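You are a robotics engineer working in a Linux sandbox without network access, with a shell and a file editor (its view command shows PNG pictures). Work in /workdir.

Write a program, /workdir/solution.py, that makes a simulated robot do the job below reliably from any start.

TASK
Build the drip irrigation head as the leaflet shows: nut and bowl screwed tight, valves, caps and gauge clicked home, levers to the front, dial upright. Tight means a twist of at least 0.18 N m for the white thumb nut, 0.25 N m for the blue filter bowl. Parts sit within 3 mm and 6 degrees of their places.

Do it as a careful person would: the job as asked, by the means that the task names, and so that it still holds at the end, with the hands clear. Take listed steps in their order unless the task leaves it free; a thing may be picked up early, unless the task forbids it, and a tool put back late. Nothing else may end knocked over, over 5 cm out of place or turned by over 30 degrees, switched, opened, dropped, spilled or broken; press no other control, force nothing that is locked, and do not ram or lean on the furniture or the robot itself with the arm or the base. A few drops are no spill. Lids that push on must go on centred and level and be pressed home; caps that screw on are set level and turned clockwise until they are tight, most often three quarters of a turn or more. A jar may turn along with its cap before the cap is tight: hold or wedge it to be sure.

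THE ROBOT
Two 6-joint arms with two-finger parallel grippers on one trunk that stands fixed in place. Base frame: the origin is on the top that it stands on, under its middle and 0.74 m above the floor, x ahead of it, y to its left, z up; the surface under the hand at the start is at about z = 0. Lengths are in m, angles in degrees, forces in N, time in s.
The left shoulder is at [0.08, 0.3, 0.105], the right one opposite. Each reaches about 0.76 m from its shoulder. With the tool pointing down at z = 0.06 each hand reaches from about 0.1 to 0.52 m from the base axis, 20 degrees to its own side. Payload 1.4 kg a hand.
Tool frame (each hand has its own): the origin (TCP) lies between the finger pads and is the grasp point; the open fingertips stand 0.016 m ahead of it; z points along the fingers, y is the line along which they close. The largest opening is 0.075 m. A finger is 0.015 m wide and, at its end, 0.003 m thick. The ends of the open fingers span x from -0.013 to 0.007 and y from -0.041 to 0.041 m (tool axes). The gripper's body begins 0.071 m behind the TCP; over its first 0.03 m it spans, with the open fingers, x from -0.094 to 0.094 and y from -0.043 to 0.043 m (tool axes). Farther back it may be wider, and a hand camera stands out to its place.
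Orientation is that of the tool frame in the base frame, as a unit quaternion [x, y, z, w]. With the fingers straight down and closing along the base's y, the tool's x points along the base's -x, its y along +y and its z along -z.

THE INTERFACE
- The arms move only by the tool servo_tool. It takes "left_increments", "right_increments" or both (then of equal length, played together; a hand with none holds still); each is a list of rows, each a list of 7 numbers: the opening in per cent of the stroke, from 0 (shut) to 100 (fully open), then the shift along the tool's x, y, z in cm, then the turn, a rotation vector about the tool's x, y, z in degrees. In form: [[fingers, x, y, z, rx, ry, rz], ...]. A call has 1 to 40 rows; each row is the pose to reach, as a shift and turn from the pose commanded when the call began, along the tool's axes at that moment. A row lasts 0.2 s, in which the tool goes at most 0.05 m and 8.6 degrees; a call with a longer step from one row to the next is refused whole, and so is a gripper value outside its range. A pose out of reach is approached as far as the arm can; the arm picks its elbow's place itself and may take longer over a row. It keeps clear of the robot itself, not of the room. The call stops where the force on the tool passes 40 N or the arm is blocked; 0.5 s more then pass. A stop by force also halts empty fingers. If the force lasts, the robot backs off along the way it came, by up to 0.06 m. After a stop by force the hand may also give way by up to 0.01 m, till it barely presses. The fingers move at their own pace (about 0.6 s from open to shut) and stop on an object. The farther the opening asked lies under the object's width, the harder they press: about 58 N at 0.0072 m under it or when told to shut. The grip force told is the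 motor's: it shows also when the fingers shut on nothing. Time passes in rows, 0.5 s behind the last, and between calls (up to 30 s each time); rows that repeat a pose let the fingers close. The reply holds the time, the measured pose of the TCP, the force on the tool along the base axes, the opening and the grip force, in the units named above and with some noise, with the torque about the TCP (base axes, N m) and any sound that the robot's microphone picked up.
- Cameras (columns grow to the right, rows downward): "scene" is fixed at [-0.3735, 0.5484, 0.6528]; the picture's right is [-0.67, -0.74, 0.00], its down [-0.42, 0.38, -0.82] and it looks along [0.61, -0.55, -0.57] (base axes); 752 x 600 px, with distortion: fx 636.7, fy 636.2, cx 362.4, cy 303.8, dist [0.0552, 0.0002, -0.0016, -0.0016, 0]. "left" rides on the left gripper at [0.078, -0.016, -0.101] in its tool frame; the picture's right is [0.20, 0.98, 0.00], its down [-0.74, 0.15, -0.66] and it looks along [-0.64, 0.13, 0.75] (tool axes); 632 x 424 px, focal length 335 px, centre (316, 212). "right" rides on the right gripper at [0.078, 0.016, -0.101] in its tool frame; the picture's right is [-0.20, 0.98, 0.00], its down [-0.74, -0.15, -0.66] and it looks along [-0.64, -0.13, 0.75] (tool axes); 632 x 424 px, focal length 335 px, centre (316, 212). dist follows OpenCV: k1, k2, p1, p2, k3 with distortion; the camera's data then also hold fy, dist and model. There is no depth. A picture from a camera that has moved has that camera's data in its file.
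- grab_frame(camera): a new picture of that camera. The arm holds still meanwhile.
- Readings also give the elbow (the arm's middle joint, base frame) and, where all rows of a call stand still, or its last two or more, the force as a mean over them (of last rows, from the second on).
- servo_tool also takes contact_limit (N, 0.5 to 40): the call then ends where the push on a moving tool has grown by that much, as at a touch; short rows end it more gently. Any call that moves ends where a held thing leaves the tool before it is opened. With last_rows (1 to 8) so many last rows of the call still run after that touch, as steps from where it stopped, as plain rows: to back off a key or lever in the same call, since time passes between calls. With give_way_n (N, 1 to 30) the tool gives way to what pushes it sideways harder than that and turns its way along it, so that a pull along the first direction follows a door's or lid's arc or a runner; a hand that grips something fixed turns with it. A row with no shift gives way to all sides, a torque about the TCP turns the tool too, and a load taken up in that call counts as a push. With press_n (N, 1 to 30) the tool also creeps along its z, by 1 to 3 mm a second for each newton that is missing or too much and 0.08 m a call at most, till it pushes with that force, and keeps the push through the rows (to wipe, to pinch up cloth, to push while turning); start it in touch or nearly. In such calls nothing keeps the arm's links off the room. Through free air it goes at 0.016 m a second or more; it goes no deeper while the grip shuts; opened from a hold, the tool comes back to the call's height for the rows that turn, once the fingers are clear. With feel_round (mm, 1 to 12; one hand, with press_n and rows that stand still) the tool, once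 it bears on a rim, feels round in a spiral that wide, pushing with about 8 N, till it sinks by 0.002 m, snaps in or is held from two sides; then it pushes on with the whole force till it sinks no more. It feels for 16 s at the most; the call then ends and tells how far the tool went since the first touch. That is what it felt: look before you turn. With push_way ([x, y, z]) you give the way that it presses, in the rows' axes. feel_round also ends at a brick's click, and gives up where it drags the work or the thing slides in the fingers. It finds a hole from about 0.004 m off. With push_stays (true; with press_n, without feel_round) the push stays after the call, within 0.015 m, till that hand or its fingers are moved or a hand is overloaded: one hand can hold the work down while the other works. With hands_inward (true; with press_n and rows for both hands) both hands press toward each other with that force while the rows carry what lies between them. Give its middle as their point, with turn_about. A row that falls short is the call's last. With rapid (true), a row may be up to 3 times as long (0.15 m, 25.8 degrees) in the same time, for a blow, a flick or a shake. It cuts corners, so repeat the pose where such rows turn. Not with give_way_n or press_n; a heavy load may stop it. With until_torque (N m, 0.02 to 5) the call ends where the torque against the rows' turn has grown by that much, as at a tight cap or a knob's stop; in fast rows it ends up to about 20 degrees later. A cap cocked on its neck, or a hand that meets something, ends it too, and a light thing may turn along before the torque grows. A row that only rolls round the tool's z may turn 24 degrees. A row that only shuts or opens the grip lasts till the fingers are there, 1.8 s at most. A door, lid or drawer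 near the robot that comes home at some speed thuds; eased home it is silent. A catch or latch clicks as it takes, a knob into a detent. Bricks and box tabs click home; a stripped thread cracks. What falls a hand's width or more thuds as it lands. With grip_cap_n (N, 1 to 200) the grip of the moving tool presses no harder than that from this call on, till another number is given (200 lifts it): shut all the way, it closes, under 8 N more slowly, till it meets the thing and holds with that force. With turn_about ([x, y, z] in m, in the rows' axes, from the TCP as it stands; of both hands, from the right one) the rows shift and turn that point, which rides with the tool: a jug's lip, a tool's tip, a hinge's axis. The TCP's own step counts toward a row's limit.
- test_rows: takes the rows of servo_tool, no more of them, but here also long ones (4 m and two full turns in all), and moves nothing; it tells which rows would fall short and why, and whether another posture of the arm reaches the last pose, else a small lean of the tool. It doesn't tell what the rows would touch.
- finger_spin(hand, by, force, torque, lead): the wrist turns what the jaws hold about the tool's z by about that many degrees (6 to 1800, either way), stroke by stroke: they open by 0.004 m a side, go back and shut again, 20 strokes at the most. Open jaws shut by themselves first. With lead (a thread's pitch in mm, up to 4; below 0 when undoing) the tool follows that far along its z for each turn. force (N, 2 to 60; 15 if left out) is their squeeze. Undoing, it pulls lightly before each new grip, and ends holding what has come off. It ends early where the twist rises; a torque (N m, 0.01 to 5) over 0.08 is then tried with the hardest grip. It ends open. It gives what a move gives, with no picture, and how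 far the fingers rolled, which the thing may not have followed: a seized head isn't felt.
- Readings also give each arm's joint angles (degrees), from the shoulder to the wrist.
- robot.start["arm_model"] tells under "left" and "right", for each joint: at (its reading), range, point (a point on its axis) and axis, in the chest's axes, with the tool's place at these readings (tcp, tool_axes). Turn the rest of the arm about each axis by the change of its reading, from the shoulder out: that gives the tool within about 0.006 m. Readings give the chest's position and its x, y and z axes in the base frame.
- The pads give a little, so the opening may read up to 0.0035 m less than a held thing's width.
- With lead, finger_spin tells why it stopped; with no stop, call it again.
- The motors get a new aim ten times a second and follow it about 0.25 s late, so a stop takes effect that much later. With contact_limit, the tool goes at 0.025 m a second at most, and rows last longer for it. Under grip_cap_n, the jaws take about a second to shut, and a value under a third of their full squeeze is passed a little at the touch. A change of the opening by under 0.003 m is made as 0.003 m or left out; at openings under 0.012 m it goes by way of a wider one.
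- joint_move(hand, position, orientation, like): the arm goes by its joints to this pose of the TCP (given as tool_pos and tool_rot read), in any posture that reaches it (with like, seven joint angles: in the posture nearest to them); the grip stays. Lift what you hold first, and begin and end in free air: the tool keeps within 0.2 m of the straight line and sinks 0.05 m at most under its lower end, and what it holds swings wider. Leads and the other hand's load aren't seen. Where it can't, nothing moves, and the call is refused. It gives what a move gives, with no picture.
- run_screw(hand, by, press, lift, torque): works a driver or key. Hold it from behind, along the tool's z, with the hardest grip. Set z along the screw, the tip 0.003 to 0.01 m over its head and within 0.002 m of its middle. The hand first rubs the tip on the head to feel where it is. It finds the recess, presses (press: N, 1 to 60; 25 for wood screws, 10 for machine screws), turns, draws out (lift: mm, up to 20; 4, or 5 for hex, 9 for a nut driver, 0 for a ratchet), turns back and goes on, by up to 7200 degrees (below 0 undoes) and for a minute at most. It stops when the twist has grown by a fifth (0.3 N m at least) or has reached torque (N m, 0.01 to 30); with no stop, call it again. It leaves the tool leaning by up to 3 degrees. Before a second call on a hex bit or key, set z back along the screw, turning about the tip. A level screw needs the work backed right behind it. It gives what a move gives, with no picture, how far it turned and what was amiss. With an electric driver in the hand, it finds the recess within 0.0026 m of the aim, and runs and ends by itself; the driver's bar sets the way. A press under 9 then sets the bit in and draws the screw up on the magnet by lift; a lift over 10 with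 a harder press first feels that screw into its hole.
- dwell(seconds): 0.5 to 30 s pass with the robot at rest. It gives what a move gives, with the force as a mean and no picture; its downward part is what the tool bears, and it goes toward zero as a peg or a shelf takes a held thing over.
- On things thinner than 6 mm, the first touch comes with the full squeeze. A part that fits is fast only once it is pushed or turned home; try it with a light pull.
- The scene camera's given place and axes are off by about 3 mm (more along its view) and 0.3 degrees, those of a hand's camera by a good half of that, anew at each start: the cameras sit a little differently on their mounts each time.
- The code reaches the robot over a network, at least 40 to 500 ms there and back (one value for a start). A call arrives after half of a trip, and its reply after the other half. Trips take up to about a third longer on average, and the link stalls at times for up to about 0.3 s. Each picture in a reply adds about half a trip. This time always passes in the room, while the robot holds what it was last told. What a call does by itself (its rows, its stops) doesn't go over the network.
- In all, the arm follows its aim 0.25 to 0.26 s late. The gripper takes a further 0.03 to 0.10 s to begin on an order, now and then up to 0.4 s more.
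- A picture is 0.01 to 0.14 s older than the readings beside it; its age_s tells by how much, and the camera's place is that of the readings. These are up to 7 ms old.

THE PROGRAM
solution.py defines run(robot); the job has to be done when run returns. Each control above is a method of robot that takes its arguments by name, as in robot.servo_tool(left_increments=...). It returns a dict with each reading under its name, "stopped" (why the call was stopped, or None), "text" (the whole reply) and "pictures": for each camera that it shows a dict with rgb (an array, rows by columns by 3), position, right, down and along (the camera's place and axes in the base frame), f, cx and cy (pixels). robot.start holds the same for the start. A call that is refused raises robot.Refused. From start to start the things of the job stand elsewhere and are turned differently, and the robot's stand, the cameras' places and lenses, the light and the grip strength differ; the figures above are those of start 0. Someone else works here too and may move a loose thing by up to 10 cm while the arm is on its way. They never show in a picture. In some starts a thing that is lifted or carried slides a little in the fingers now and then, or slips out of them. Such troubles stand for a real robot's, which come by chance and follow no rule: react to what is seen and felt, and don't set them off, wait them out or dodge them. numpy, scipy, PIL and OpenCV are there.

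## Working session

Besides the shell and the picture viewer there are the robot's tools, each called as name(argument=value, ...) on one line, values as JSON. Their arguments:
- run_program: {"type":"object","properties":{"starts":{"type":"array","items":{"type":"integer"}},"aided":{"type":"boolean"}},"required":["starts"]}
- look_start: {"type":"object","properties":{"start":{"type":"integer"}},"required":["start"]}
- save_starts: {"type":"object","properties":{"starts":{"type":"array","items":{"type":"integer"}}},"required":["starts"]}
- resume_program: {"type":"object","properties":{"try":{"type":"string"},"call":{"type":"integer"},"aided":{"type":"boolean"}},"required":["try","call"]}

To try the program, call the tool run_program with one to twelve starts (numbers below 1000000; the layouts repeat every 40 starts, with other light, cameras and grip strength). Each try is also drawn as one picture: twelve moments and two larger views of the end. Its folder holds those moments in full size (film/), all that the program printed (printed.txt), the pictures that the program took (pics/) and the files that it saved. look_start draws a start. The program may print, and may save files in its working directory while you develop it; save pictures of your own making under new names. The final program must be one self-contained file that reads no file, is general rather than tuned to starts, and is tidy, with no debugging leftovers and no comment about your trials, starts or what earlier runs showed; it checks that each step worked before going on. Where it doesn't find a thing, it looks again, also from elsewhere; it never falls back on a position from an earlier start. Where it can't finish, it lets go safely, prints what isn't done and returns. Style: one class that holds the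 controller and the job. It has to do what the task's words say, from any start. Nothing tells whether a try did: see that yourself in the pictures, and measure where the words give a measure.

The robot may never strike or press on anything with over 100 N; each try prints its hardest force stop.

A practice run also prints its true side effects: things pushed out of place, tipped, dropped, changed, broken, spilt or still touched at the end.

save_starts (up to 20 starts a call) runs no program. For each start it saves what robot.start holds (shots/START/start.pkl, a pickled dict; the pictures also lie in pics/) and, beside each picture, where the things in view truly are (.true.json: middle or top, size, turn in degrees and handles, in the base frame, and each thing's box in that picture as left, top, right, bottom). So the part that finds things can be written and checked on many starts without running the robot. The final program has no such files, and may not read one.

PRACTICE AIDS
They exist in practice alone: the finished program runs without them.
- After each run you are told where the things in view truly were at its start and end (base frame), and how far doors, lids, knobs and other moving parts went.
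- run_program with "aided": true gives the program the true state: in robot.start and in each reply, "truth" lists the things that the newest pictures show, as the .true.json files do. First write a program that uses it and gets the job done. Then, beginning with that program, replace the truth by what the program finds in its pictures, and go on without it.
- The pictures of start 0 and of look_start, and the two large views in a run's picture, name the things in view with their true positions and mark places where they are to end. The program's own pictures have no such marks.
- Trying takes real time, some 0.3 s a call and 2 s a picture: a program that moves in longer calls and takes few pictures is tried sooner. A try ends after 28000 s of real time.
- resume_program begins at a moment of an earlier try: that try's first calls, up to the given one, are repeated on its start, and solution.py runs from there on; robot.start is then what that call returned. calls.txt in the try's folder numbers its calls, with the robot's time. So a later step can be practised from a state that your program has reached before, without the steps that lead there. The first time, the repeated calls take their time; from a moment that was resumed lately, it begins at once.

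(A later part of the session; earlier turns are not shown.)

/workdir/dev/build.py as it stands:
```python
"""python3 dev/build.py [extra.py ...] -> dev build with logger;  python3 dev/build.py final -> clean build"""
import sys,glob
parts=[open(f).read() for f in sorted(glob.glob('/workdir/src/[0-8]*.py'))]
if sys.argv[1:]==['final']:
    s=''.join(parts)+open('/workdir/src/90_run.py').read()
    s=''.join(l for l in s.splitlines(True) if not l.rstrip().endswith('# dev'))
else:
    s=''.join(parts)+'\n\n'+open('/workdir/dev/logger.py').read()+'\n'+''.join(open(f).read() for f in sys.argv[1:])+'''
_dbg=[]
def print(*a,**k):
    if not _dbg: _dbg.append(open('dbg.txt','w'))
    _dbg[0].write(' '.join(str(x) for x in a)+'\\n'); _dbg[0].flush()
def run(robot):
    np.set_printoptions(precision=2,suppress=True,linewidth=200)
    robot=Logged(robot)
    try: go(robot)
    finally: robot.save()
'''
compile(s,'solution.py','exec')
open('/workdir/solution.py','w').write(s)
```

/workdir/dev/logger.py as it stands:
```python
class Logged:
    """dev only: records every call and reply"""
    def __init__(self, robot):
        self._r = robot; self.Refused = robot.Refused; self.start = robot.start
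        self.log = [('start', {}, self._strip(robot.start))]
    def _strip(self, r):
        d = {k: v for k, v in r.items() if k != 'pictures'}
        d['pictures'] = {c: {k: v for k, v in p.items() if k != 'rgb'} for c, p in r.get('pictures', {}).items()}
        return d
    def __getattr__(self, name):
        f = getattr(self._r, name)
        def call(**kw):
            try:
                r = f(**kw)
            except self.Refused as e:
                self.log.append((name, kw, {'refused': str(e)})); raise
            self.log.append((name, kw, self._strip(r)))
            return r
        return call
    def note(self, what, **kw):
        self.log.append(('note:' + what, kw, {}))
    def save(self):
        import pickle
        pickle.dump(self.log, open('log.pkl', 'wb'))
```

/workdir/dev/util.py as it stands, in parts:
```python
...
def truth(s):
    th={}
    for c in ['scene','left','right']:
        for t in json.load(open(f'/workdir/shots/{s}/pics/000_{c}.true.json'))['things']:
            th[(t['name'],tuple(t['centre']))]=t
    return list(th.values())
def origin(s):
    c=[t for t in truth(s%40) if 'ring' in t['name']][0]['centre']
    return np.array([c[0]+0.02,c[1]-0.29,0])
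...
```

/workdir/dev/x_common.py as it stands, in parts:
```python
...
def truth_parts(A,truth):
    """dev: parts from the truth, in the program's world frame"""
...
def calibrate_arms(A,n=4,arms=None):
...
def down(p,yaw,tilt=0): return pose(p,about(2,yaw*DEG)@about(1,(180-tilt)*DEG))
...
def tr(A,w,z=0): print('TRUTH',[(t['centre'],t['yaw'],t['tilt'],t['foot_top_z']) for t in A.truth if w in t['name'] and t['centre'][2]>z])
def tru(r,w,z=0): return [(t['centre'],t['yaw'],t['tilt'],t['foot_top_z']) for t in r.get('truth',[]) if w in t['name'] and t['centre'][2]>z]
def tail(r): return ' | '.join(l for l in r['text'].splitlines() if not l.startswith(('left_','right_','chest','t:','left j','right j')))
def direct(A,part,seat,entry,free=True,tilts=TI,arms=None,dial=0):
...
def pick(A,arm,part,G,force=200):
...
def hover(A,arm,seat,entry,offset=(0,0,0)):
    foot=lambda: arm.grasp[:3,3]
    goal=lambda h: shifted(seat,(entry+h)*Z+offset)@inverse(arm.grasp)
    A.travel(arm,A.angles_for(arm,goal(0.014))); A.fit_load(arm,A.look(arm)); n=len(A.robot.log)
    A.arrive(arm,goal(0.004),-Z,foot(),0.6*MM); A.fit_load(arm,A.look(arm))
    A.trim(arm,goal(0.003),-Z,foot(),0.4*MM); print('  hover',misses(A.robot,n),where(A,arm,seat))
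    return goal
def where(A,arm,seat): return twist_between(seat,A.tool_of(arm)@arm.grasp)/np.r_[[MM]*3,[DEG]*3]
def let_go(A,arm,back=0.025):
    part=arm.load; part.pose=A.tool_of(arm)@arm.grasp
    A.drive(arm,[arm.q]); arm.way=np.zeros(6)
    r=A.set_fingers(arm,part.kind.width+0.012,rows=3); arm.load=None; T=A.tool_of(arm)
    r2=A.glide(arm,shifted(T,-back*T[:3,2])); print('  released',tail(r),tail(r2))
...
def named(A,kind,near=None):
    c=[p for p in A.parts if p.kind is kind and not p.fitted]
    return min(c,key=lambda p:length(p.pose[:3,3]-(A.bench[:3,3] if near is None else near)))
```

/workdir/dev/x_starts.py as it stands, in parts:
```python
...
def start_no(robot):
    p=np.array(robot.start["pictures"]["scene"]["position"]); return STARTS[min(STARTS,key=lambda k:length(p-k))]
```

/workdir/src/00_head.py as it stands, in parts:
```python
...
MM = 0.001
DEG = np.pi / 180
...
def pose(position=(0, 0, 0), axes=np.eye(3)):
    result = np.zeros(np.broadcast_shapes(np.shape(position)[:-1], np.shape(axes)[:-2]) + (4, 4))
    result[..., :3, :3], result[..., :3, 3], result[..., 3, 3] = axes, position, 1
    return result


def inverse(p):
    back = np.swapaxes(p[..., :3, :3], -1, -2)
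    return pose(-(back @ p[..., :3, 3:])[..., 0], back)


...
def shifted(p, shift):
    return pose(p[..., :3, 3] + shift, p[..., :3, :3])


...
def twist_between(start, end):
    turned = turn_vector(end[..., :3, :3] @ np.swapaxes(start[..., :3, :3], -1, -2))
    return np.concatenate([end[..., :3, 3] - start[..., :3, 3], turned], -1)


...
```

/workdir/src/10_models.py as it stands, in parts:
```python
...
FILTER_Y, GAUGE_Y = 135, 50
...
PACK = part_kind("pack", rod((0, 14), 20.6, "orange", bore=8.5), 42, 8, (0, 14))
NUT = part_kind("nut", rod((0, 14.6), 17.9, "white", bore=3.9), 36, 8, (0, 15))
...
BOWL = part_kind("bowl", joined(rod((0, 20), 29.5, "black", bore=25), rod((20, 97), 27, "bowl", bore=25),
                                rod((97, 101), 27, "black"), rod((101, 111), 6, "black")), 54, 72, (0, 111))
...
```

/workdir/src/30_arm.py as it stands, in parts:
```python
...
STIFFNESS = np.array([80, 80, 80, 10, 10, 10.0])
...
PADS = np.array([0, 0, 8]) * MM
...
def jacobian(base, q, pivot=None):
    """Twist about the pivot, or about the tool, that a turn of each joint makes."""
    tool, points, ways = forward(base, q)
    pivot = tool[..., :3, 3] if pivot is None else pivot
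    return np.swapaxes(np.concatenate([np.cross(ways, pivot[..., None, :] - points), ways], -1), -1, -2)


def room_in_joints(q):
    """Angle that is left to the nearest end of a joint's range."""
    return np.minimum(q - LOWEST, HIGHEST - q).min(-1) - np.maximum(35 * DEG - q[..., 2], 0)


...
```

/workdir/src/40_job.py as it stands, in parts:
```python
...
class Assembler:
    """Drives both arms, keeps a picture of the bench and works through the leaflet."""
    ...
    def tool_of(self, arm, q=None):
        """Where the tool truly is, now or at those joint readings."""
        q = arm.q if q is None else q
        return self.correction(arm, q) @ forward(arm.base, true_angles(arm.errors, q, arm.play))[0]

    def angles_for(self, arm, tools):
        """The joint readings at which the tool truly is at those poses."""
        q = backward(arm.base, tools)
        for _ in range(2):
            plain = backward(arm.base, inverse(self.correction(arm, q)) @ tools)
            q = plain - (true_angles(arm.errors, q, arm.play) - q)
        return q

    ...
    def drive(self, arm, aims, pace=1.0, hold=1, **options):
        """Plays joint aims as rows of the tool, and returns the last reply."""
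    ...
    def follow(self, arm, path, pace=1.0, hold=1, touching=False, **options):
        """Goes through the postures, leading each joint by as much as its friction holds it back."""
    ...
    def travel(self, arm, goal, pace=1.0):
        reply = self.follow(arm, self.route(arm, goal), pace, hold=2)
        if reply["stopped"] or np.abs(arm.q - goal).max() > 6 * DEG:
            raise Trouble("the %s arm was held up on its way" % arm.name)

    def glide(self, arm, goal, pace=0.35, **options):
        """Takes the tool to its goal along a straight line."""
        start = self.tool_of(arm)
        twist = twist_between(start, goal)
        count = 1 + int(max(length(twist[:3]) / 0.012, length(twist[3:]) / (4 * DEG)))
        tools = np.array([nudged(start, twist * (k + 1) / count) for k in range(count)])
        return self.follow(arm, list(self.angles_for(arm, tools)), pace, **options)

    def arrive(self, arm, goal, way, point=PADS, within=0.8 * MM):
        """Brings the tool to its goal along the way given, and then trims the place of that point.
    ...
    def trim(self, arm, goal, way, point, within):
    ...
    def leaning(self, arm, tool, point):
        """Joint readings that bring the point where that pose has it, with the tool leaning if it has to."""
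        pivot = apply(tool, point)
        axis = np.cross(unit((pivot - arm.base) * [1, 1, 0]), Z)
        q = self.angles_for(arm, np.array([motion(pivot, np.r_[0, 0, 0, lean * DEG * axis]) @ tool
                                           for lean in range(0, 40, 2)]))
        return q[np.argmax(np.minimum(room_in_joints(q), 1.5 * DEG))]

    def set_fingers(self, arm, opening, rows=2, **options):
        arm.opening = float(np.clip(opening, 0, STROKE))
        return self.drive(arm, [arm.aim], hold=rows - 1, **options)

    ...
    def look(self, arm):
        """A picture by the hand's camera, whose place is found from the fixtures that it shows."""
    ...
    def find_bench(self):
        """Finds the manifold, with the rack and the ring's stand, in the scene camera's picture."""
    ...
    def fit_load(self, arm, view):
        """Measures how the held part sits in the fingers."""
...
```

```bash
cd /workdir && cat > dev/e10.py <<'EOF'
def lower(A,arm,goal,seat,hs,w):
    for h in hs:
        r=A.glide(arm,goal(h),hold=2,touching=True); print('  down',h,where(A,arm,seat),arm.force,tru(r,w,0.04),tail(r))
def stroke_tools(A,arm,c,z,tilt=0):
    az=np.arange(540,-540,-5); T=np.array([down(np.r_[c[:2],z],a,tilt)@pose(-PADS) for a in az]); q=A.angles_for(arm,T)
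    ok=room_in_joints(q)>2*DEG; best=(0,0)
    for i in range(len(az)):
        j=i
        while j+1<len(az) and ok[j+1] and ok[j] and abs(q[j+1,5]-q[j,5])<0.3: j+=1
        if j-i>best[1]-best[0]: best=(i,j)
    print('stroke',q[best[0]]/DEG,q[best[1]]/DEG,(best[1]-best[0])*5)
    return T[best[0]:best[1]+1]
def strokes(A,arm,c,z,w,width,n,forces):
    T=stroke_tools(A,arm,c,z); level=0
    for k in range(n):
        A.glide(arm,T[0],0.8,hold=2) if k==0 else A.follow(arm,list(A.angles_for(arm,T[:i+1][::-1])),0.8,hold=2)
        A.trim(arm,T[0],-Z,PADS,0.8*MM)
        r=A.set_fingers(arm,0,rows=5,grip_cap_n=forces[level]); print('grip',forces[level],arm.gap,r[arm.name+'_grip_force'],tru(r,w,0.04))
        i=0; step=4; high=0
        while i+step<len(T):
            r=A.follow(arm,list(A.angles_for(arm,shifted(T[i+1:i+step+1],-0.004*Z))),0.5,hold=2,touching=True); i+=step
            lag=arm.aim-arm.q
            lagt=np.linalg.solve(jacobian(arm.base,arm.q).T,lag*STIFFNESS)
            print('  turn',k,i*5,'off',twist_between(T[i],A.tool_of(arm))/np.r_[[MM]*3,[DEG]*3],'lag',lag/DEG,'Tz',r[arm.name+'_wrist_torque'][2],'lagT %.2f'%lagt[5],'gap',arm.gap,tru(r,w,0.04),tail(r))
            if r['stopped'] or 'crack' in r['text']: return
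            if lag[5]>1.8*DEG: step=1; high+=1
            if high>5: break
        A.drive(arm,[arm.q]); arm.way=np.zeros(6); r=A.set_fingers(arm,width+0.014,rows=3); print('open',tru(r,w,0.04))
        if high>5: level+=1
        if level==len(forces): break
def screw_test(A,robot,arms):
    calibrate_arms(A,arms=arms); arm=arms[0]
    at=lambda z: A.bench@pose([0,FILTER_Y*MM,z])
    for k in range(4):
        z=0.071+0.014*k
        if not [p for p in A.parts if p.kind is PACK and not p.fitted]: break
        part=named(A,PACK); arm,G,seat=direct(A,part,at(z),0.14-z,arms=arms); pick(A,arm,part,G,20)
        goal=hover(A,arm,seat,0.14-z); lower(A,arm,goal,seat,[h for h in (-0.016,) if h>z-0.14]+[z-0.14],'pack'); let_go(A,arm,max(0.02,0.15-z)); part.fitted=True; part.pose=seat
    part=named(A,NUT); arm,G,seat=direct(A,part,at(0.127),0.013,tilts=np.array([0.]),arms=arms)
    seat=stroke_tools(A,arm,seat[:3,3],0.15)[0]@inverse(G); seat[2,3]=0.127
    pick(A,arm,part,G,30)
    goal=hover(A,arm,seat,0.013); lower(A,arm,goal,seat,(-0.003,-0.008),'nut')
    A.drive(arm,[arm.q]); arm.way=np.zeros(6); A.set_fingers(arm,0.05,rows=3); arm.load=None
    strokes(A,arm,seat[:3,3],0.142,'nut',0.036,16,(10,20,35,200))
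    A.set_fingers(arm,0.05,rows=3); A.glide(arm,shifted(A.tool_of(arm),0.012*Z)); A.look(arm); tr(A,'nut')
def bowl_test(A,robot,arms):
    calibrate_arms(A,arms=arms); arm=arms[0]
    at=lambda z: A.bench@pose([0,FILTER_Y*MM,z])
    part=named(A,BOWL); arm,G,seat=direct(A,part,at(0.058),0.145-0.058,arms=arms); pick(A,arm,part,G,200)
    goal=hover(A,arm,seat,0.145-0.058); lower(A,arm,goal,seat,(-0.03,-0.06),'bowl'); A.fit_load(arm,A.look(arm)); A.arrive(arm,goal(-0.07),-Z,arm.grasp[:3,3],0.4*MM); lower(A,arm,goal,seat,(-0.075,-0.08,-0.086),'bowl')
    let_go(A,arm,0.06); A.look(arm); tr(A,'bowl'); part.pose=shifted(seat,0.01*Z)
    T=stroke_tools(A,arm,seat[:3,3],0.118)[0]; arm.opening=0.072
    A.travel(arm,A.leaning(arm,shifted(T,0.075*Z),PADS)); A.follow(arm,[A.leaning(arm,shifted(T,z*Z),PADS) for z in (0.055,0.04,0.025,0.012)],0.35); A.look(arm); A.arrive(arm,T,-Z)
    strokes(A,arm,seat[:3,3],0.118,'bowl',0.056,16,(10,20,35,200))
    A.set_fingers(arm,0.072,rows=3); T=A.tool_of(arm); A.follow(arm,[A.leaning(arm,shifted(T,z*Z),PADS) for z in (0.012,0.025,0.04,0.06)],0.35); A.look(arm); tr(A,'bowl')
def go(robot):
    A=Assembler(robot); A.find_bench(); truth_parts(A,robot.start['truth']); s=start_no(robot)
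    if s in (13,2): screw_test(A,robot,A.arms[:1])
    else: bowl_test(A,robot,A.arms[:1])
EOF
python3 dev/build.py dev/x_starts.py dev/x_common.py dev/e10.py; cd dev; python3 -c "
from lib import *
for s in range(40):
    b=[t for t in truth(s) if 'bowl' in t['name']]
    print(s,origin(s)[:2],[(t['centre'],t['tilt']) for t in b])"
```

```text
0 [0.27 0.03] [([0.459, 0.331, 0.029], 91)]
1 [0.27 0.03] [([0.489, 0.284, 0.029], 91)]
2 [ 0.27 -0.07] [([0.48, 0.16, 0.029], 91)]
3 [ 0.27 -0.07] [([0.444, 0.249, 0.029], 91)]
4 [ 0.27 -0.07] [([0.51, 0.308, 0.029], 91)]
5 [ 0.27 -0.02] [([0.407, 0.269, 0.029], 91)]
6 [ 0.27 -0.17] [([0.466, 0.156, 0.029], 91)]
7 [ 0.27 -0.27] [([0.416, -0.053, 0.056], 0)]
8 [ 0.27 -0.07] [([0.389, 0.159, 0.056], 0)]
9 [ 0.27 -0.17] [([0.459, 0.024, 0.056], 0)]
10 [ 0.27 -0.17] [([0.476, 0.143, 0.029], 91)]
11 [ 0.27 -0.02] [([0.47, 0.23, 0.056], 0)]
12 [0.27 0.13] [([0.366, 0.445, 0.056], 0)]
13 [0.22 0.18] [([0.347, 0.366, 0.056], 0)]
14 [ 0.27 -0.27] [([0.41, 0.003, 0.056], 0)]
15 [0.27 0.23] [([0.416, 0.541, 0.029], 91)]
16 [0.27 0.23] [([0.346, 0.511, 0.056], 0)]
17 [0.27 0.03] [([0.465, 0.207, 0.029], 91)]
18 [0.27 0.23] [([0.443, 0.415, 0.029], 91)]
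19 [0.27 0.23] [([0.426, 0.47, 0.056], 0)]
20 [0.22 0.28] [([0.35, 0.445, 0.029], 91)]
21 [0.27 0.03] [([0.56, 0.166, 0.056], 0)]
22 [0.27 0.03] [([0.399, 0.249, 0.029], 91)]
23 [0.27 0.03] [([0.392, 0.214, 0.056], 0)]
24 [0.27 0.13] [([0.458, 0.34, 0.029], 91)]
25 [ 0.27 -0.07] [([0.539, 0.139, 0.029], 91)]
26 [ 0.27 -0.27] [([0.483, -0.038, 0.029], 91)]
27 [0.27 0.03] [([0.451, 0.306, 0.029], 91)]
28 [ 0.27 -0.07] [([0.516, 0.199, 0.029], 91)]
29 [ 0.27 -0.07] [([0.485, 0.219, 0.029], 91)]
30 [0.22 0.18] [([0.343, 0.462, 0.029], 91)]
31 [ 0.27 -0.07] [([0.46, 0.247, 0.029], 91)]
32 [ 0.27 -0.17] [([0.406, 0.054, 0.056], 0)]
33 [0.22 0.08] [([0.377, 0.342, 0.029], 91)]
34 [ 0.27 -0.17] [([0.516, 0.162, 0.029], 91)]
35 [ 0.27 -0.07] [([0.45, 0.153, 0.029], 91)]
36 [ 0.27 -0.02] [([0.5, 0.306, 0.029], 91)]
37 [ 0.27 -0.07] [([0.505, 0.134, 0.029], 91)]
38 [ 0.27 -0.07] [([0.46, 0.139, 0.029], 91)]
39 [0.27 0.03] [([0.441, 0.36, 0.029], 91)]
```

run_program(starts=[13,23], aided=true)

```text
start 13: the program ran to its end; ended at 769 s after 324 calls; force stops 1, the hardest at 49 N; side effects: none; picture: runs/019_start13/film.png
truly, at the start (base frame, m): red sealing ring middle [0.2, 0.47, 0.015], turned -90.0 degrees; orange filter pack middle [0.435, 0.453, 0.007], turned 19.0 degrees; orange filter pack middle [0.055, 0.438, 0.007], turned 135.0 degrees; orange filter pack middle [0.493, 0.305, 0.007], turned -81.0 degrees; orange filter pack middle [0.344, 0.599, 0.007], turned 124.0 degrees; white thumb nut middle [0.282, 0.474, 0.008], turned -85.0 degrees; blue filter bowl middle [0.347, 0.366, 0.056], turned -105.0 degrees; small white cap middle [0.323, 0.218, 0.009], turned 136.0 degrees; red valve middle [0.342, -0.075, 0.042],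 turned -90.0 degrees; black outlet head middle [0.142, -0.082, 0.016], turned -82.0 degrees; blue valve middle [0.342, 0.055, 0.042], turned -90.0 degrees; black outlet head middle [0.064, -0.063, 0.016], turned -126.0 degrees; yellow valve middle [0.342, -0.14, 0.042], turned -90.0 degrees; black outlet head middle [0.128, 0.008, 0.016], turned -80.0 degrees; green valve middle [0.342, -0.01, 0.042], turned -90.0 degrees; black outlet head middle [0.168, -0.16, 0.016], turned -55.0 degrees
truly, at the end (base frame, m): red sealing ring middle [0.2, 0.47, 0.015], turned -90.0 degrees; orange filter pack middle [0.219, 0.315, 0.093], turned 44.0 degrees; orange filter pack middle [0.219, 0.315, 0.079], turned 23.0 degrees; orange filter pack middle [0.523, 0.372, 0.007], turned -86.0 degrees; orange filter pack middle [0.219, 0.316, 0.107], turned 90.0 degrees; white thumb nut middle [0.22, 0.315, 0.135], turned -65.0 degrees; blue filter bowl middle [0.347, 0.366, 0.056], turned -105.0 degrees; small white cap middle [0.323, 0.218, 0.009], turned 136.0 degrees; pressure gauge middle [0.35, 0.135, 0.03], turned -90.0 degrees; black outlet head middle [0.142, -0.082, 0.016], turned -82.0 degrees; blue valve middle [0.342, 0.055, 0.042], turned -90.0 degrees; black outlet head middle [0.064, -0.063, 0.016], turned -126.0 degrees; yellow valve middle [0.342, -0.14, 0.042], turned -90.0 degrees; black outlet head middle [0.128, 0.008, 0.016], turned -80.0 degrees; black outlet head middle [0.168, -0.16, 0.016], turned -55.0 degrees; drip manifold middle [0.22, 0.18, 0.07], turned -90.0 degrees

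start 23: the program ran to its end; ended at 1053 s after 381 calls; force stops 0; side effects: none; picture: runs/019_start23/film.png
truly, at the start (base frame, m): red sealing ring middle [0.25, 0.32, 0.015], turned -90.0 degrees; orange filter pack middle [0.448, 0.084, 0.007], turned 44.0 degrees; orange filter pack middle [0.127, 0.11, 0.007], turned 130.0 degrees; orange filter pack middle [0.602, 0.207, 0.007], turned 145.0 degrees; orange filter pack middle [0.534, 0.411, 0.007], turned 121.0 degrees; white thumb nut middle [0.428, 0.339, 0.008], turned -81.0 degrees; blue filter bowl middle [0.392, 0.214, 0.056], turned -106.0 degrees; pressure gauge middle [0.4, -0.015, 0.03], turned -90.0 degrees; red valve middle [0.392, -0.225, 0.042], turned -90.0 degrees; black outlet head middle [0.158, -0.245, 0.013], turned -18.0 degrees; blue valve middle [0.392, -0.095, 0.042], turned -90.0 degrees; black outlet head middle [0.283, -0.344, 0.016], turned -91.0 degrees; yellow valve middle [0.392, -0.29, 0.042], turned -90.0 degrees; black outlet head middle [0.216, -0.255, 0.013], turned -16.0 degrees; green valve middle [0.392, -0.16, 0.042], turned -90.0 degrees; black outlet head middle [0.271, -0.252, 0.013], turned 90.0 degrees
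truly, at the end (base frame, m): red sealing ring middle [0.25, 0.32, 0.015], turned -90.0 degrees; orange filter pack middle [0.448, 0.084, 0.007], turned 44.0 degrees; orange filter pack middle [0.127, 0.11, 0.007], turned 130.0 degrees; orange filter pack middle [0.602, 0.207, 0.007], turned 145.0 degrees; orange filter pack middle [0.534, 0.411, 0.007], turned 121.0 degrees; white thumb nut middle [0.428, 0.339, 0.008], turned -81.0 degrees; blue filter bowl middle [0.44, 0.198, 0.056], turned -105.0 degrees; small white cap middle [0.347, 0.105, 0.009], turned -77.0 degrees; pressure gauge middle [0.4, -0.015, 0.03], turned -90.0 degrees; red valve middle [0.392, -0.225, 0.042], turned -90.0 degrees; black outlet head middle [0.158, -0.245, 0.013], turned -18.0 degrees; blue valve middle [0.392, -0.095, 0.042], turned -90.0 degrees; black outlet head middle [0.283, -0.344, 0.016], turned -91.0 degrees; yellow valve middle [0.392, -0.29, 0.042], turned -90.0 degrees; black outlet head middle [0.216, -0.255, 0.013], turned -16.0 degrees; green valve middle [0.392, -0.16, 0.042], turned -90.0 degrees
```

```bash
cd /workdir && grep -n "" runs/019_start13/dbg.txt | grep -v "look\|load" | cut -c1-230 | sed -n '1,400p' | awk 'NR<45 || NR%3==0 || /grip|open|crack/' | head -110
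```

```text
5:left errors [-0.43  0.1   0.4   2.3  -2.88 -2.27] [12.29  1.32 -1.81] [-0.08 -0.41 -0.3 ] [-2.05  0.8   0.19]
6:PLAN pack cost 4.0 left az 0.0 tilt 20.0
8:  refit score 0.77 n 123 [ 1.87  2.05  0.03 -0.07  0.01  0.  ]
9:  at grasp ['6.2', '0.4'] [-4.26 -1.15 -0.63 -0.46  1.03 -0.02]
10:  gap 0.0 1.7 
11:  lifted gap 0.0
16:  hover ['4.2', '0.6', '0.6', '0.5', '0.5', '0.2'] [-0.2   0.11 76.83  0.14 -1.46 -0.49]
17:  down -0.016 [-1.84  0.2  65.12  0.13 -1.47 -0.35] [-3.1 -2.7 14.9] [] 
18:  down -0.06900000000000002 [-1.41 -0.09 65.53  0.33 -6.98 -0.7 ] [-0.4 -0.3  3.9] [] stops so far: 1, the hardest at 49 N | stopped in row 7 (left hand): the force on the tool passed its limit at 49 N (the readings are from af
19:  released stops so far: 1, the hardest at 49 N stops so far: 1, the hardest at 49 N
20:PLAN pack cost 3.5 left az 270.0 tilt 10.0
22:  refit score 0.77 n 128 [ 2.07 -1.34 -0.16 -0.09 -0.04  0.  ]
23:  at grasp ['2.3', '0.8'] [-2.64  0.48  0.6   0.31  0.75 -0.35]
24:  gap 0.0408 16.4 stops so far: 1, the hardest at 49 N
25:  lifted gap 0.0408
30:  hover ['2.7', '1.0', '1.1', '0.3', '1.0', '0.3'] [-0.06 -0.27 58.33 -0.34 -0.37  1.11]
31:  down -0.016 [-3.02  0.66 39.51  0.16  0.54  0.69] [0.4 1.4 3.8] [([0.216, 0.315, 0.135], 31.0, 3, [0.126, 0.143])] stops so far: 1, the hardest at 49 N
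32:  down -0.05500000000000002 [ 0.21 -0.01  1.83  0.4  -0.89  0.2 ] [0.4 0.5 1.8] [([0.22, 0.315, 0.104], 24.0, 5, [0.095, 0.113])] stops so far: 1, the hardest at 49 N
33:  released stops so far: 1, the hardest at 49 N stops so far: 1, the hardest at 49 N
34:PLAN pack cost 3.6 left az 255.0 tilt 20.0
36:  refit score 0.73 n 125 [-1.22  0.13 -1.38 -0.07  0.21  0.  ]
37:  at grasp ['2.5', '3.0', '0.5'] [-6.11  0.72 -0.69 -0.25  0.89 -0.12]
38:  gap 0.0396 17.8 stops so far: 1, the hardest at 49 N
39:  lifted gap 0.0396
44:  hover ['2.2', '1.5', '0.2', '1.6', '0.4', '0.2'] [ 0.02  0.23 46.18 -0.7  -1.87  1.19]
45:  down -0.016 [ 0.32 -1.12 23.89 -0.35  0.26  0.05] [-0.3  1.5  1.4] [([0.219, 0.314, 0.132], 44.0, 2, [0.124, 0.14]), ([0.22, 0.315, 0.079], 23.0, 0, [0.072, 0.086])] stops so far: 1, the hardest at 49 N
46:  down -0.04100000000000002 [ 1.02 -0.19 -0.12 -0.05 -0.01 -0.11] [1.5 0.2 1.2] [([0.22, 0.315, 0.108], 44.0, 2, [0.1, 0.116]), ([0.22, 0.315, 0.079], 23.0, 0, [0.072, 0.086])] stops so far: 1, the hardest at 49 N
47:  released stops so far: 1, the hardest at 49 N stops so far: 1, the hardest at 49 N
48:PLAN pack cost 3.6 left az 195.0 tilt 20.0
50:  refit score 0.77 n 126 [ 1.17 -1.32 -1.01 -0.2   0.11 -0.  ]
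51:  at grasp ['1.5', '0.7'] [-2.86 -2.75 -1.18 -0.67  0.75 -0.3 ]
52:  gap 0.0398 17.8 stops so far: 1, the hardest at 49 N
53:  lifted gap 0.0398
58:  hover ['3.2', '1.2', '1.1', '0.7', '0.6', '1.1', '1.2', '1.0', '0.4'] [ 0.28 -0.22 32.86 -0.7  -1.54  1.26]
59:  down -0.016 [ 0.18 -1.68 10.88 -0.78 -0.27  0.58] [1.1 1.3 1. ] [([0.219, 0.315, 0.093], 44.0, 0, [0.086, 0.1]), ([0.22, 0.315, 0.079], 23.0, 0, [0.072, 0.086]), ([0.219, 0.314, 0.133], 90.0, 1, [0.125, 0.14])] stops so far: 
60:  down -0.027000000000000024 [ 0.69 -0.42 -0.5  -0.26 -0.42  0.55] [1.5 0.2 1.3] [([0.219, 0.315, 0.093], 44.0, 0, [0.086, 0.1]), ([0.22, 0.315, 0.079], 23.0, 0, [0.072, 0.086]), ([0.219, 0.315, 0.121], 90.0, 1, [0.114, 0.129])
61:  released stops so far: 1, the hardest at 49 N stops so far: 1, the hardest at 49 N
62:PLAN nut cost 5.5 left az 45.0 tilt 0.0
63:stroke [ 20.77 -20.04 112.73  85.     2.35 -47.75] [ -4.88 -20.01 112.73  84.99   2.62  51.64] 125
65:  refit score 0.76 n 92 [-0.59 -1.54  0.26 -0.02  0.03  0.  ]
66:  at grasp ['1.2', '0.9'] [-3.67 -1.83 -1.62 -0.31  0.47 -0.11]
67:  gap 0.0343 28.0 stops so far: 1, the hardest at 49 N
68:  lifted gap 0.0343
73:  hover ['2.3', '0.7', '0.7', '0.7', '0.5', '0.7', '0.7', '0.3'] [-0.18 -0.3  17.14 -0.03 -0.59  0.34]
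74:  down -0.003 [-0.47 -1.28  9.5  -0.37  0.42 -0.1 ] [0.6 0.5 3.3] [([0.22, 0.315, 0.143], -65.0, 0, [0.135, 0.15])] stops so far: 1, the hardest at 49 N
77:grip 10 0.0346 11.9 [([0.22, 0.315, 0.143], -65.0, 0, [0.135, 0.15])]
80:  turn 0 60 off [ 1.43  0.72 -1.8  -0.01 -0.14  0.31] lag [-0.3  -0.08 -0.89 -0.81 -0.5   1.  ] Tz 0.07 lagT -0.28 gap 0.0346 [([0.22, 0.315, 0.143], -127.0, 0, [0.135, 0.15])] stops so far: 1, the hardest at 49 N
83:  turn 0 120 off [ 0.93  0.11 -1.87 -0.44 -0.71  0.43] lag [-0.59 -0.98  0.58  0.4  -0.65  0.83] Tz 0.08 lagT -0.30 gap 0.0346 [([0.22, 0.315, 0.142], 173.0, 0, [0.135, 0.15])] stops so far: 1, the hardest at 49 N
86:open [([0.22, 0.315, 0.142], 132.0, 0, [0.135, 0.15])]
87:grip 10 0.035 13.8 [([0.22, 0.315, 0.142], 132.0, 0, [0.135, 0.15])]
89:  turn 1 40 off [ 1.   -0.11 -1.03 -0.26  0.05  0.48] lag [-0.25 -0.18 -0.72 -1.15 -0.08  1.22] Tz 0.03 lagT -0.29 gap 0.0348 [([0.22, 0.315, 0.142], 93.0, 0, [0.135, 0.15])] stops so far: 1, the hardest at 49 N
92:  turn 1 100 off [ 0.72  0.26 -1.44 -0.12 -0.32  0.43] lag [-0.36 -0.98  0.78  0.04 -0.33  1.05] Tz 0.05 lagT -0.22 gap 0.0348 [([0.22, 0.315, 0.142], 34.0, 0, [0.134, 0.149])] stops so far: 1, the hardest at 49 N
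95:  turn 1 160 off [ 0.51 -0.18 -1.66 -0.27 -0.04  0.39] lag [-0.35 -1.22  0.87  0.05 -0.29  1.03] Tz 0.09 lagT -0.44 gap 0.0348 [([0.22, 0.315, 0.142], -26.0, 0, [0.134, 0.149])] stops so far: 1, the hardest at 49 N
96:open [([0.22, 0.315, 0.142], -26.0, 0, [0.134, 0.149])]
97:grip 10 0.0355 9.4 [([0.22, 0.315, 0.142], -26.0, 0, [0.134, 0.149])]
98:  turn 2 20 off [ 0.68  0.05 -0.67 -0.13 -0.26  0.94] lag [-0.13  0.19 -0.82 -1.07 -0.35  1.41] Tz 0.05 lagT -0.41 gap 0.0355 [([0.22, 0.315, 0.142], -45.0, 0, [0.134, 0.149])] stops so far: 1, the hardest at 49 N
101:  turn 2 80 off [ 0.52  0.14 -1.26 -0.13 -0.14  0.67] lag [-0.38  0.1  -0.89 -1.02 -0.25  1.27] Tz 0.07 lagT -0.33 gap 0.0355 [([0.22, 0.315, 0.141], -105.0, 0, [0.134, 0.149])] stops so far: 1, the hardest at 49 N
104:  turn 2 140 off [ 0.57  0.38 -1.42 -0.03 -0.06  0.57] lag [-0.33 -1.16  0.92 -0.17 -0.21  1.23] Tz 0.04 lagT -0.42 gap 0.0355 [([0.22, 0.315, 0.141], -165.0, 0, [0.134, 0.149])] stops so far: 1, the hardest at 49 N
106:open [([0.22, 0.315, 0.141], 176.0, 0, [0.134, 0.149])]
107:grip 10 0.0348 13.6 [([0.22, 0.315, 0.141], 176.0, 0, [0.134, 0.149])]
110:  turn 3 60 off [ 0.98  0.36 -2.09 -0.19  0.13  0.48] lag [-0.36 -0.22 -0.92 -0.95 -0.39  1.1 ] Tz 0.09 lagT -0.30 gap 0.0348 [([0.22, 0.315, 0.141], 115.0, 0, [0.133, 0.149])] stops so far: 1, the hardest at 49 N
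113:  turn 3 120 off [ 0.59  0.2  -2.28 -0.19 -0.35  0.32] lag [-0.36 -1.11  0.55  0.1  -0.3   0.94] Tz 0.11 lagT -0.28 gap 0.0346 [([0.22, 0.315, 0.141], 54.0, 0, [0.133, 0.148])] stops so far: 1, the hardest at 49 N
116:open [([0.22, 0.315, 0.141], 15.0, 0, [0.133, 0.148])]
117:grip 10 0.035 7.7 [([0.22, 0.315, 0.141], 15.0, 0, [0.133, 0.148])]
119:  turn 4 40 off [ 0.68  0.31 -1.72 -0.05 -0.1   0.36] lag [-0.24  0.05 -0.98 -0.91 -0.28  1.1 ] Tz 0.08 lagT -0.35 gap 0.0348 [([0.22, 0.315, 0.141], -24.0, 0, [0.133, 0.148])] stops so far: 1, the hardest at 49 N
122:  turn 4 100 off [ 0.4  -0.36 -2.15 -0.22 -0.27  0.39] lag [-0.26 -1.12  0.56  0.16 -0.14  1.12] Tz 0.04 lagT -0.21 gap 0.0348 [([0.22, 0.315, 0.14], -83.0, 0, [0.133, 0.148])] stops so far: 1, the hardest at 49 N
125:  turn 4 160 off [ 0.25  0.02 -2.64 -0.23 -0.25  0.23] lag [-0.31 -1.13  0.47  0.28 -0.36  0.9 ] Tz 0.06 lagT -0.38 gap 0.0346 [([0.22, 0.315, 0.14], -141.0, 0, [0.133, 0.148])] stops so far: 1, the hardest at 49 N
126:open [([0.22, 0.315, 0.14], -141.0, 0, [0.133, 0.148])]
127:grip 10 0.035 14.1 [([0.22, 0.315, 0.14], -141.0, 0, [0.133, 0.148])]
128:  turn 5 20 off [ 0.45  0.24 -1.16 -0.01 -0.28  0.96] lag [-0.1   0.29 -0.97 -0.94 -0.45  1.43] Tz 0.08 lagT -0.45 gap 0.035 [([0.22, 0.315, 0.14], -160.0, 0, [0.133, 0.148])] stops so far: 1, the hardest at 49 N
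131:  turn 5 80 off [ 0.3  -0.08 -1.68 -0.15 -0.21  0.28] lag [-0.27  0.22 -1.06 -0.9  -0.27  0.99] Tz 0.04 lagT -0.28 gap 0.035 [([0.22, 0.315, 0.14], 140.0, 0, [0.132, 0.147])] stops so far: 1, the hardest at 49 N
134:  turn 5 140 off [ 0.31  0.4  -1.82 -0.18  0.25  0.41] lag [-0.45 -1.28  0.92 -0.06 -0.3   0.94] Tz 0.08 lagT -0.41 gap 0.035 [([0.22, 0.315, 0.14], 81.0, 0, [0.132, 0.147])] stops so far: 1, the hardest at 49 N
136:open [([0.22, 0.315, 0.14], 61.0, 0, [0.132, 0.147])]
137:grip 10 0.0355 7.8 [([0.22, 0.315, 0.14], 61.0, 0, [0.132, 0.147])]
140:  turn 6 60 off [ 0.86 -0.09 -2.63 -0.19  0.17  0.19] lag [-0.17 -0.22 -1.05 -0.87  0.77  1.01] Tz 0.06 lagT -0.26 gap 0.0355 [([0.22, 0.315, 0.139], 1.0, 0, [0.132, 0.147])] stops so far: 1, the hardest at 49 N
143:  turn 6 120 off [ 0.68  0.15 -2.71 -0.04  0.18  0.64] lag [-0.3  -1.27  0.69  0.22 -0.17  1.33] Tz 0.09 lagT -0.35 gap 0.0355 [([0.22, 0.315, 0.139], -58.0, 0, [0.132, 0.147])] stops so far: 1, the hardest at 49 N
146:open [([0.22, 0.315, 0.139], -98.0, 0, [0.132, 0.147])]
147:grip 10 0.0346 12.2 [([0.22, 0.315, 0.139], -99.0, 0, [0.131, 0.147])]
149:  turn 7 40 off [ 0.92  0.15 -1.75 -0.    0.05  0.51] lag [-0.11 -0.09 -0.91 -0.98 -0.18  1.39] Tz 0.07 lagT -0.33 gap 0.0346 [([0.22, 0.315, 0.139], -138.0, 0, [0.131, 0.146])] stops so far: 1, the hardest at 49 N
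152:  turn 7 100 off [ 0.93  0.2  -2.13 -0.11 -0.21  0.6 ] lag [-0.36 -1.16  0.69 -0.06 -0.27  1.23] Tz 0.05 lagT -0.24 gap 0.0346 [([0.22, 0.315, 0.139], 162.0, 0, [0.131, 0.146])] stops so far: 1, the hardest at 49 N
155:  turn 7 160 off [ 0.37  0.18 -2.65 -0.5  -0.12  0.16] lag [-0.63 -1.09  0.57  0.05 -0.6   0.52] Tz 0.08 lagT -0.34 gap 0.0346 [([0.22, 0.315, 0.138], 101.0, 0, [0.131, 0.146])] stops so far: 1, the hardest at 49 N
156:open [([0.22, 0.315, 0.138], 101.0, 0, [0.131, 0.146])]
157:grip 10 0.035 14.3 [([0.22, 0.315, 0.138], 101.0, 0, [0.131, 0.146])]
158:  turn 8 20 off [ 0.67  0.26 -0.76 -0.17  0.02  0.73] lag [-0.1  -0.1  -0.69 -1.12 -0.36  1.29] Tz 0.07 lagT -0.30 gap 0.035 [([0.22, 0.315, 0.138], 82.0, 0, [0.131, 0.146])] stops so far: 1, the hardest at 49 N
161:  turn 8 80 off [ 0.46  0.27 -1.41 -0.15 -0.14  0.58] lag [-0.41  0.11 -0.93 -0.98 -0.29  1.15] Tz 0.07 lagT -0.32 gap 0.035 [([0.22, 0.315, 0.138], 23.0, 0, [0.131, 0.146])] stops so far: 1, the hardest at 49 N
164:  turn 8 140 off [ 0.29  0.52 -1.49 -0.26 -0.45  0.48] lag [-0.54 -1.08  0.94 -0.07 -0.35  0.93] Tz 0.05 lagT -0.40 gap 0.0348 [([0.22, 0.315, 0.138], -37.0, 0, [0.13, 0.145])] stops so far: 1, the hardest at 49 N
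166:open [([0.22, 0.315, 0.138], -57.0, 0, [0.13, 0.145])]
167:grip 10 0.0353 12.3 [([0.22, 0.315, 0.138], -57.0, 0, [0.13, 0.145])]
170:  turn 9 60 off [ 0.39  0.24 -1.61 -0.25  0.45  0.46] lag [-0.34 -0.39 -0.74 -1.28 -0.42  1.1 ] Tz 0.08 lagT -0.26 gap 0.0353 [([0.22, 0.315, 0.138], -116.0, 0, [0.13, 0.145])] stops so far: 1, the hardest at 49 N
173:  turn 9 120 off [ 0.07  0.52 -1.64 -0.12  0.18  0.63] lag [-0.46 -1.37  0.95 -0.18 -0.35  1.15] Tz 0.07 lagT -0.37 gap 0.0353 [([0.22, 0.315, 0.137], -176.0, 0, [0.13, 0.145])] stops so far: 1, the hardest at 49 N
176:open [([0.22, 0.315, 0.137], 144.0, 0, [0.13, 0.145])]
177:grip 10 0.0348 14.6 [([0.22, 0.315, 0.137], 144.0, 0, [0.13, 0.145])]
179:  turn 10 40 off [ 0.56 -0.06 -1.9  -0.17  0.01  0.71] lag [-0.28  0.02 -1.03 -0.97 -0.26  1.42] Tz 0.02 lagT -0.41 gap 0.0346 [([0.22, 0.315, 0.137], 104.0, 0, [0.13, 0.145])] stops so far: 1, the hardest at 49 N
182:  turn 10 100 off [ 0.18  0.59 -1.89 -0.19 -0.17  0.6 ] lag [-0.56 -1.16  0.75 -0.1  -0.33  1.03] Tz 0.04 lagT -0.26 gap 0.0346 [([0.22, 0.315, 0.137], 43.0, 0, [0.129, 0.145])] stops so far: 1, the hardest at 49 N
185:  turn 10 160 off [ 0.24 -0.41 -2.37 -0.16 -0.01  0.27] lag [-0.13 -1.35  0.75  0.05  0.    1.13] Tz 0.07 lagT -0.46 gap 0.0346 [([0.22, 0.315, 0.137], -18.0, 0, [0.129, 0.144])] stops so far: 1, the hardest at 49 N
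186:open [([0.22, 0.315, 0.137], -18.0, 0, [0.129, 0.144])]
187:grip 10 0.035 12.3 [([0.22, 0.315, 0.137], -18.0, 0, [0.129, 0.144])]
188:  turn 11 20 off [ 0.78  0.35 -1.56 -0.39  0.11  0.34] lag [-0.43 -0.3  -0.79 -1.06  0.58  0.71] Tz 0.06 lagT -0.23 gap 0.035 [([0.22, 0.315, 0.137], -38.0, 0, [0.129, 0.144])] stops so far: 1, the hardest at 49 N
191:  turn 11 80 off [ 1.22  0.33 -2.52 -0.21  0.26  0.57] lag [-0.4  -0.38 -0.92 -0.92 -0.49  1.16] Tz 0.08 lagT -0.28 gap 0.0348 [([0.22, 0.315, 0.137], -96.0, 0, [0.129, 0.144])] stops so far: 1, the hardest at 49 N
194:  turn 11 140 off [ 0.71 -0.07 -2.51 -0.26 -0.37  0.14] lag [-0.31 -1.33  0.58  0.25 -0.35  0.82] Tz 0.08 lagT -0.34 gap 0.0348 [([0.22, 0.315, 0.136], -155.0, 0, [0.129, 0.144])] stops so far: 1, the hardest at 49 N
196:open [([0.22, 0.315, 0.136], -174.0, 0, [0.129, 0.144])]
197:grip 10 0.0353 12.5 [([0.22, 0.315, 0.136], -174.0, 0, [0.129, 0.144])]
200:  turn 12 60 off [ 0.55  0.66 -1.36 -0.1  -0.16  0.59] lag [-0.48  0.1  -0.92 -0.97 -0.53  1.09] Tz 0.1 lagT -0.37 gap 0.0353 [([0.22, 0.315, 0.136], 126.0, 0, [0.129, 0.144])] stops so far: 1, the hardest at 49 N
203:  turn 12 120 off [ 0.67  0.03 -1.62 -0.34 -0.73  0.38] lag [-0.46 -1.06  0.7   0.16 -0.39  0.91] Tz 0.07 lagT -0.30 gap 0.0353 [([0.22, 0.315, 0.136], 66.0, 0, [0.128, 0.143])] stops so far: 1, the hardest at 49 N
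206:open [([0.22, 0.315, 0.136], 26.0, 0, [0.128, 0.143])]
207:grip 10 0.0348 12.0 [([0.22, 0.315, 0.136], 26.0, 0, [0.128, 0.143])]
209:  turn 13 40 off [ 0.77  0.7  -0.99 -0.27  0.25  0.35] lag [-0.44 -0.37 -0.6  -1.27 -0.3   0.9 ] Tz 0.05 lagT -0.24 gap 0.0348 [([0.22, 0.315, 0.136], -14.0, 0, [0.128, 0.143])] stops so far: 1, the hardest at 49 N
212:  turn 13 85 off [ 0.48 -0.43 -1.46 -0.11 -0.44  1.76] lag [-0.46 -0.93  0.82 -0.8  -0.13  2.29] Tz 0.27 lagT -0.35 gap 0.0348 [([0.22, 0.315, 0.135], -58.0, 0, [0.128, 0.143])] stops so far: 1, the hardest at 49 N
215:  turn 13 100 off [ 0.49  0.26 -3.17 -0.15  0.06  1.41] lag [-0.56 -0.1   0.7  -0.7  -0.42  1.84] Tz 0.27 lagT -0.39 gap 0.0353 [([0.22, 0.315, 0.135], -65.0, 0, [0.128, 0.143])] stops so far: 1, the hardest at 49 N
217:open [([0.22, 0.315, 0.135], -65.0, 0, [0.128, 0.143])]
```

```bash
cd /workdir && grep -v "look\|load" runs/019_start23/dbg.txt | cut -c1-230 | head -20
```

```text
left errors [-0.18  0.3   0.21 -1.69 -0.64  4.64] [-1.83  0.04 -0.97] [ 0.29 -0.88 -0.13] [-0.27 -0.62  0.12]
PLAN bowl cost 1.6 left az 0.0 tilt 29.999999999999996
  refit score 0.05 n 348 [ 0.38  0.93  0.02 -0.01  0.01 -0.  ]
  at grasp ['2.8', '0.9'] [ 0.73 -0.1   1.17  0.08 -0.15 -0.02]
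  gap 0.0 39.2 
  lifted gap 0.0
  hover ['0.6', '0.4', '0.8', '0.7', '0.7', '0.8', '0.3'] [-0.24 -0.24 86.55  0.53  0.34  0.01]
  down -0.03 [ 0.33 -0.34 56.89  0.05 -0.21  0.1 ] [ 2.1 -1.7  2.2] [([0.44, 0.198, 0.056], -105.0, 0, [0.0, 0.111])] 
  down -0.06 [ 1.43 -0.36 26.93  0.04 -0.25  0.13] [ 2.4 -1.8  3.3] [([0.44, 0.198, 0.056], -105.0, 0, [0.0, 0.111])] 
  down -0.075 [ 0.58 -1.04 16.53 -0.54 -0.64 -0.16] [-0.1 -2.2  4.4] [([0.44, 0.198, 0.056], -105.0, 0, [0.0, 0.111])] 
  down -0.08 [ 0.8  -1.48 16.23 -0.63 -0.95 -0.26] [-1.7  1.1 10.4] [([0.44, 0.198, 0.056], -105.0, 0, [0.0, 0.111])] 
  down -0.086 [ 2.23 -1.77 15.68 -1.24 -1.9  -0.08] [-3.7  1.1 13.5] [([0.44, 0.198, 0.056], -105.0, 0, [0.0, 0.111])] 
  released  
TRUTH [([0.44, 0.198, 0.056], -105.0, 0, [0.0, 0.111])]
stroke [ -21.01   -7.53  110.88   78.25    1.33 -110.99] [-39.67  -8.85 111.81  78.45   1.53 110.52] 240
stroke [ -21.19   -7.32  110.72   78.35    1.22 -111.02] [-39.76  -8.65 111.64  78.54   1.48 110.44] 240
grip 10 0.0157 11.5 [([0.44, 0.198, 0.056], -105.0, 0, [0.0, 0.111])]
  turn 0 20 off [ 0.58  0.2   0.19 -0.35 -0.58  1.23] lag [ 0.1   1.37 -0.61 -0.85 -0.76  1.21] Tz 0.16 lagT -0.71 gap 0.0157 [([0.44, 0.198, 0.056], -105.0, 0, [0.0, 0.111])] 
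  turn 0 40 off [ 0.43  0.09 -0.24 -0.54 -0.01  1.42] lag [-0.48  1.01 -0.45 -1.   -1.04  1.21] Tz 0.16 lagT -0.61 gap 0.0157 [([0.44, 0.198, 0.056], -105.0, 0, [0.0, 0.111])] 
  turn 0 60 off [-0.16 -0.64 -0.66 -0.45 -0.16  1.62] lag [-0.32  1.15 -0.64 -0.85 -0.7   1.62] Tz 0.19 lagT -0.70 gap 0.0157 [([0.44, 0.198, 0.056], -105.0, 0, [0.0, 0.111])] 
```

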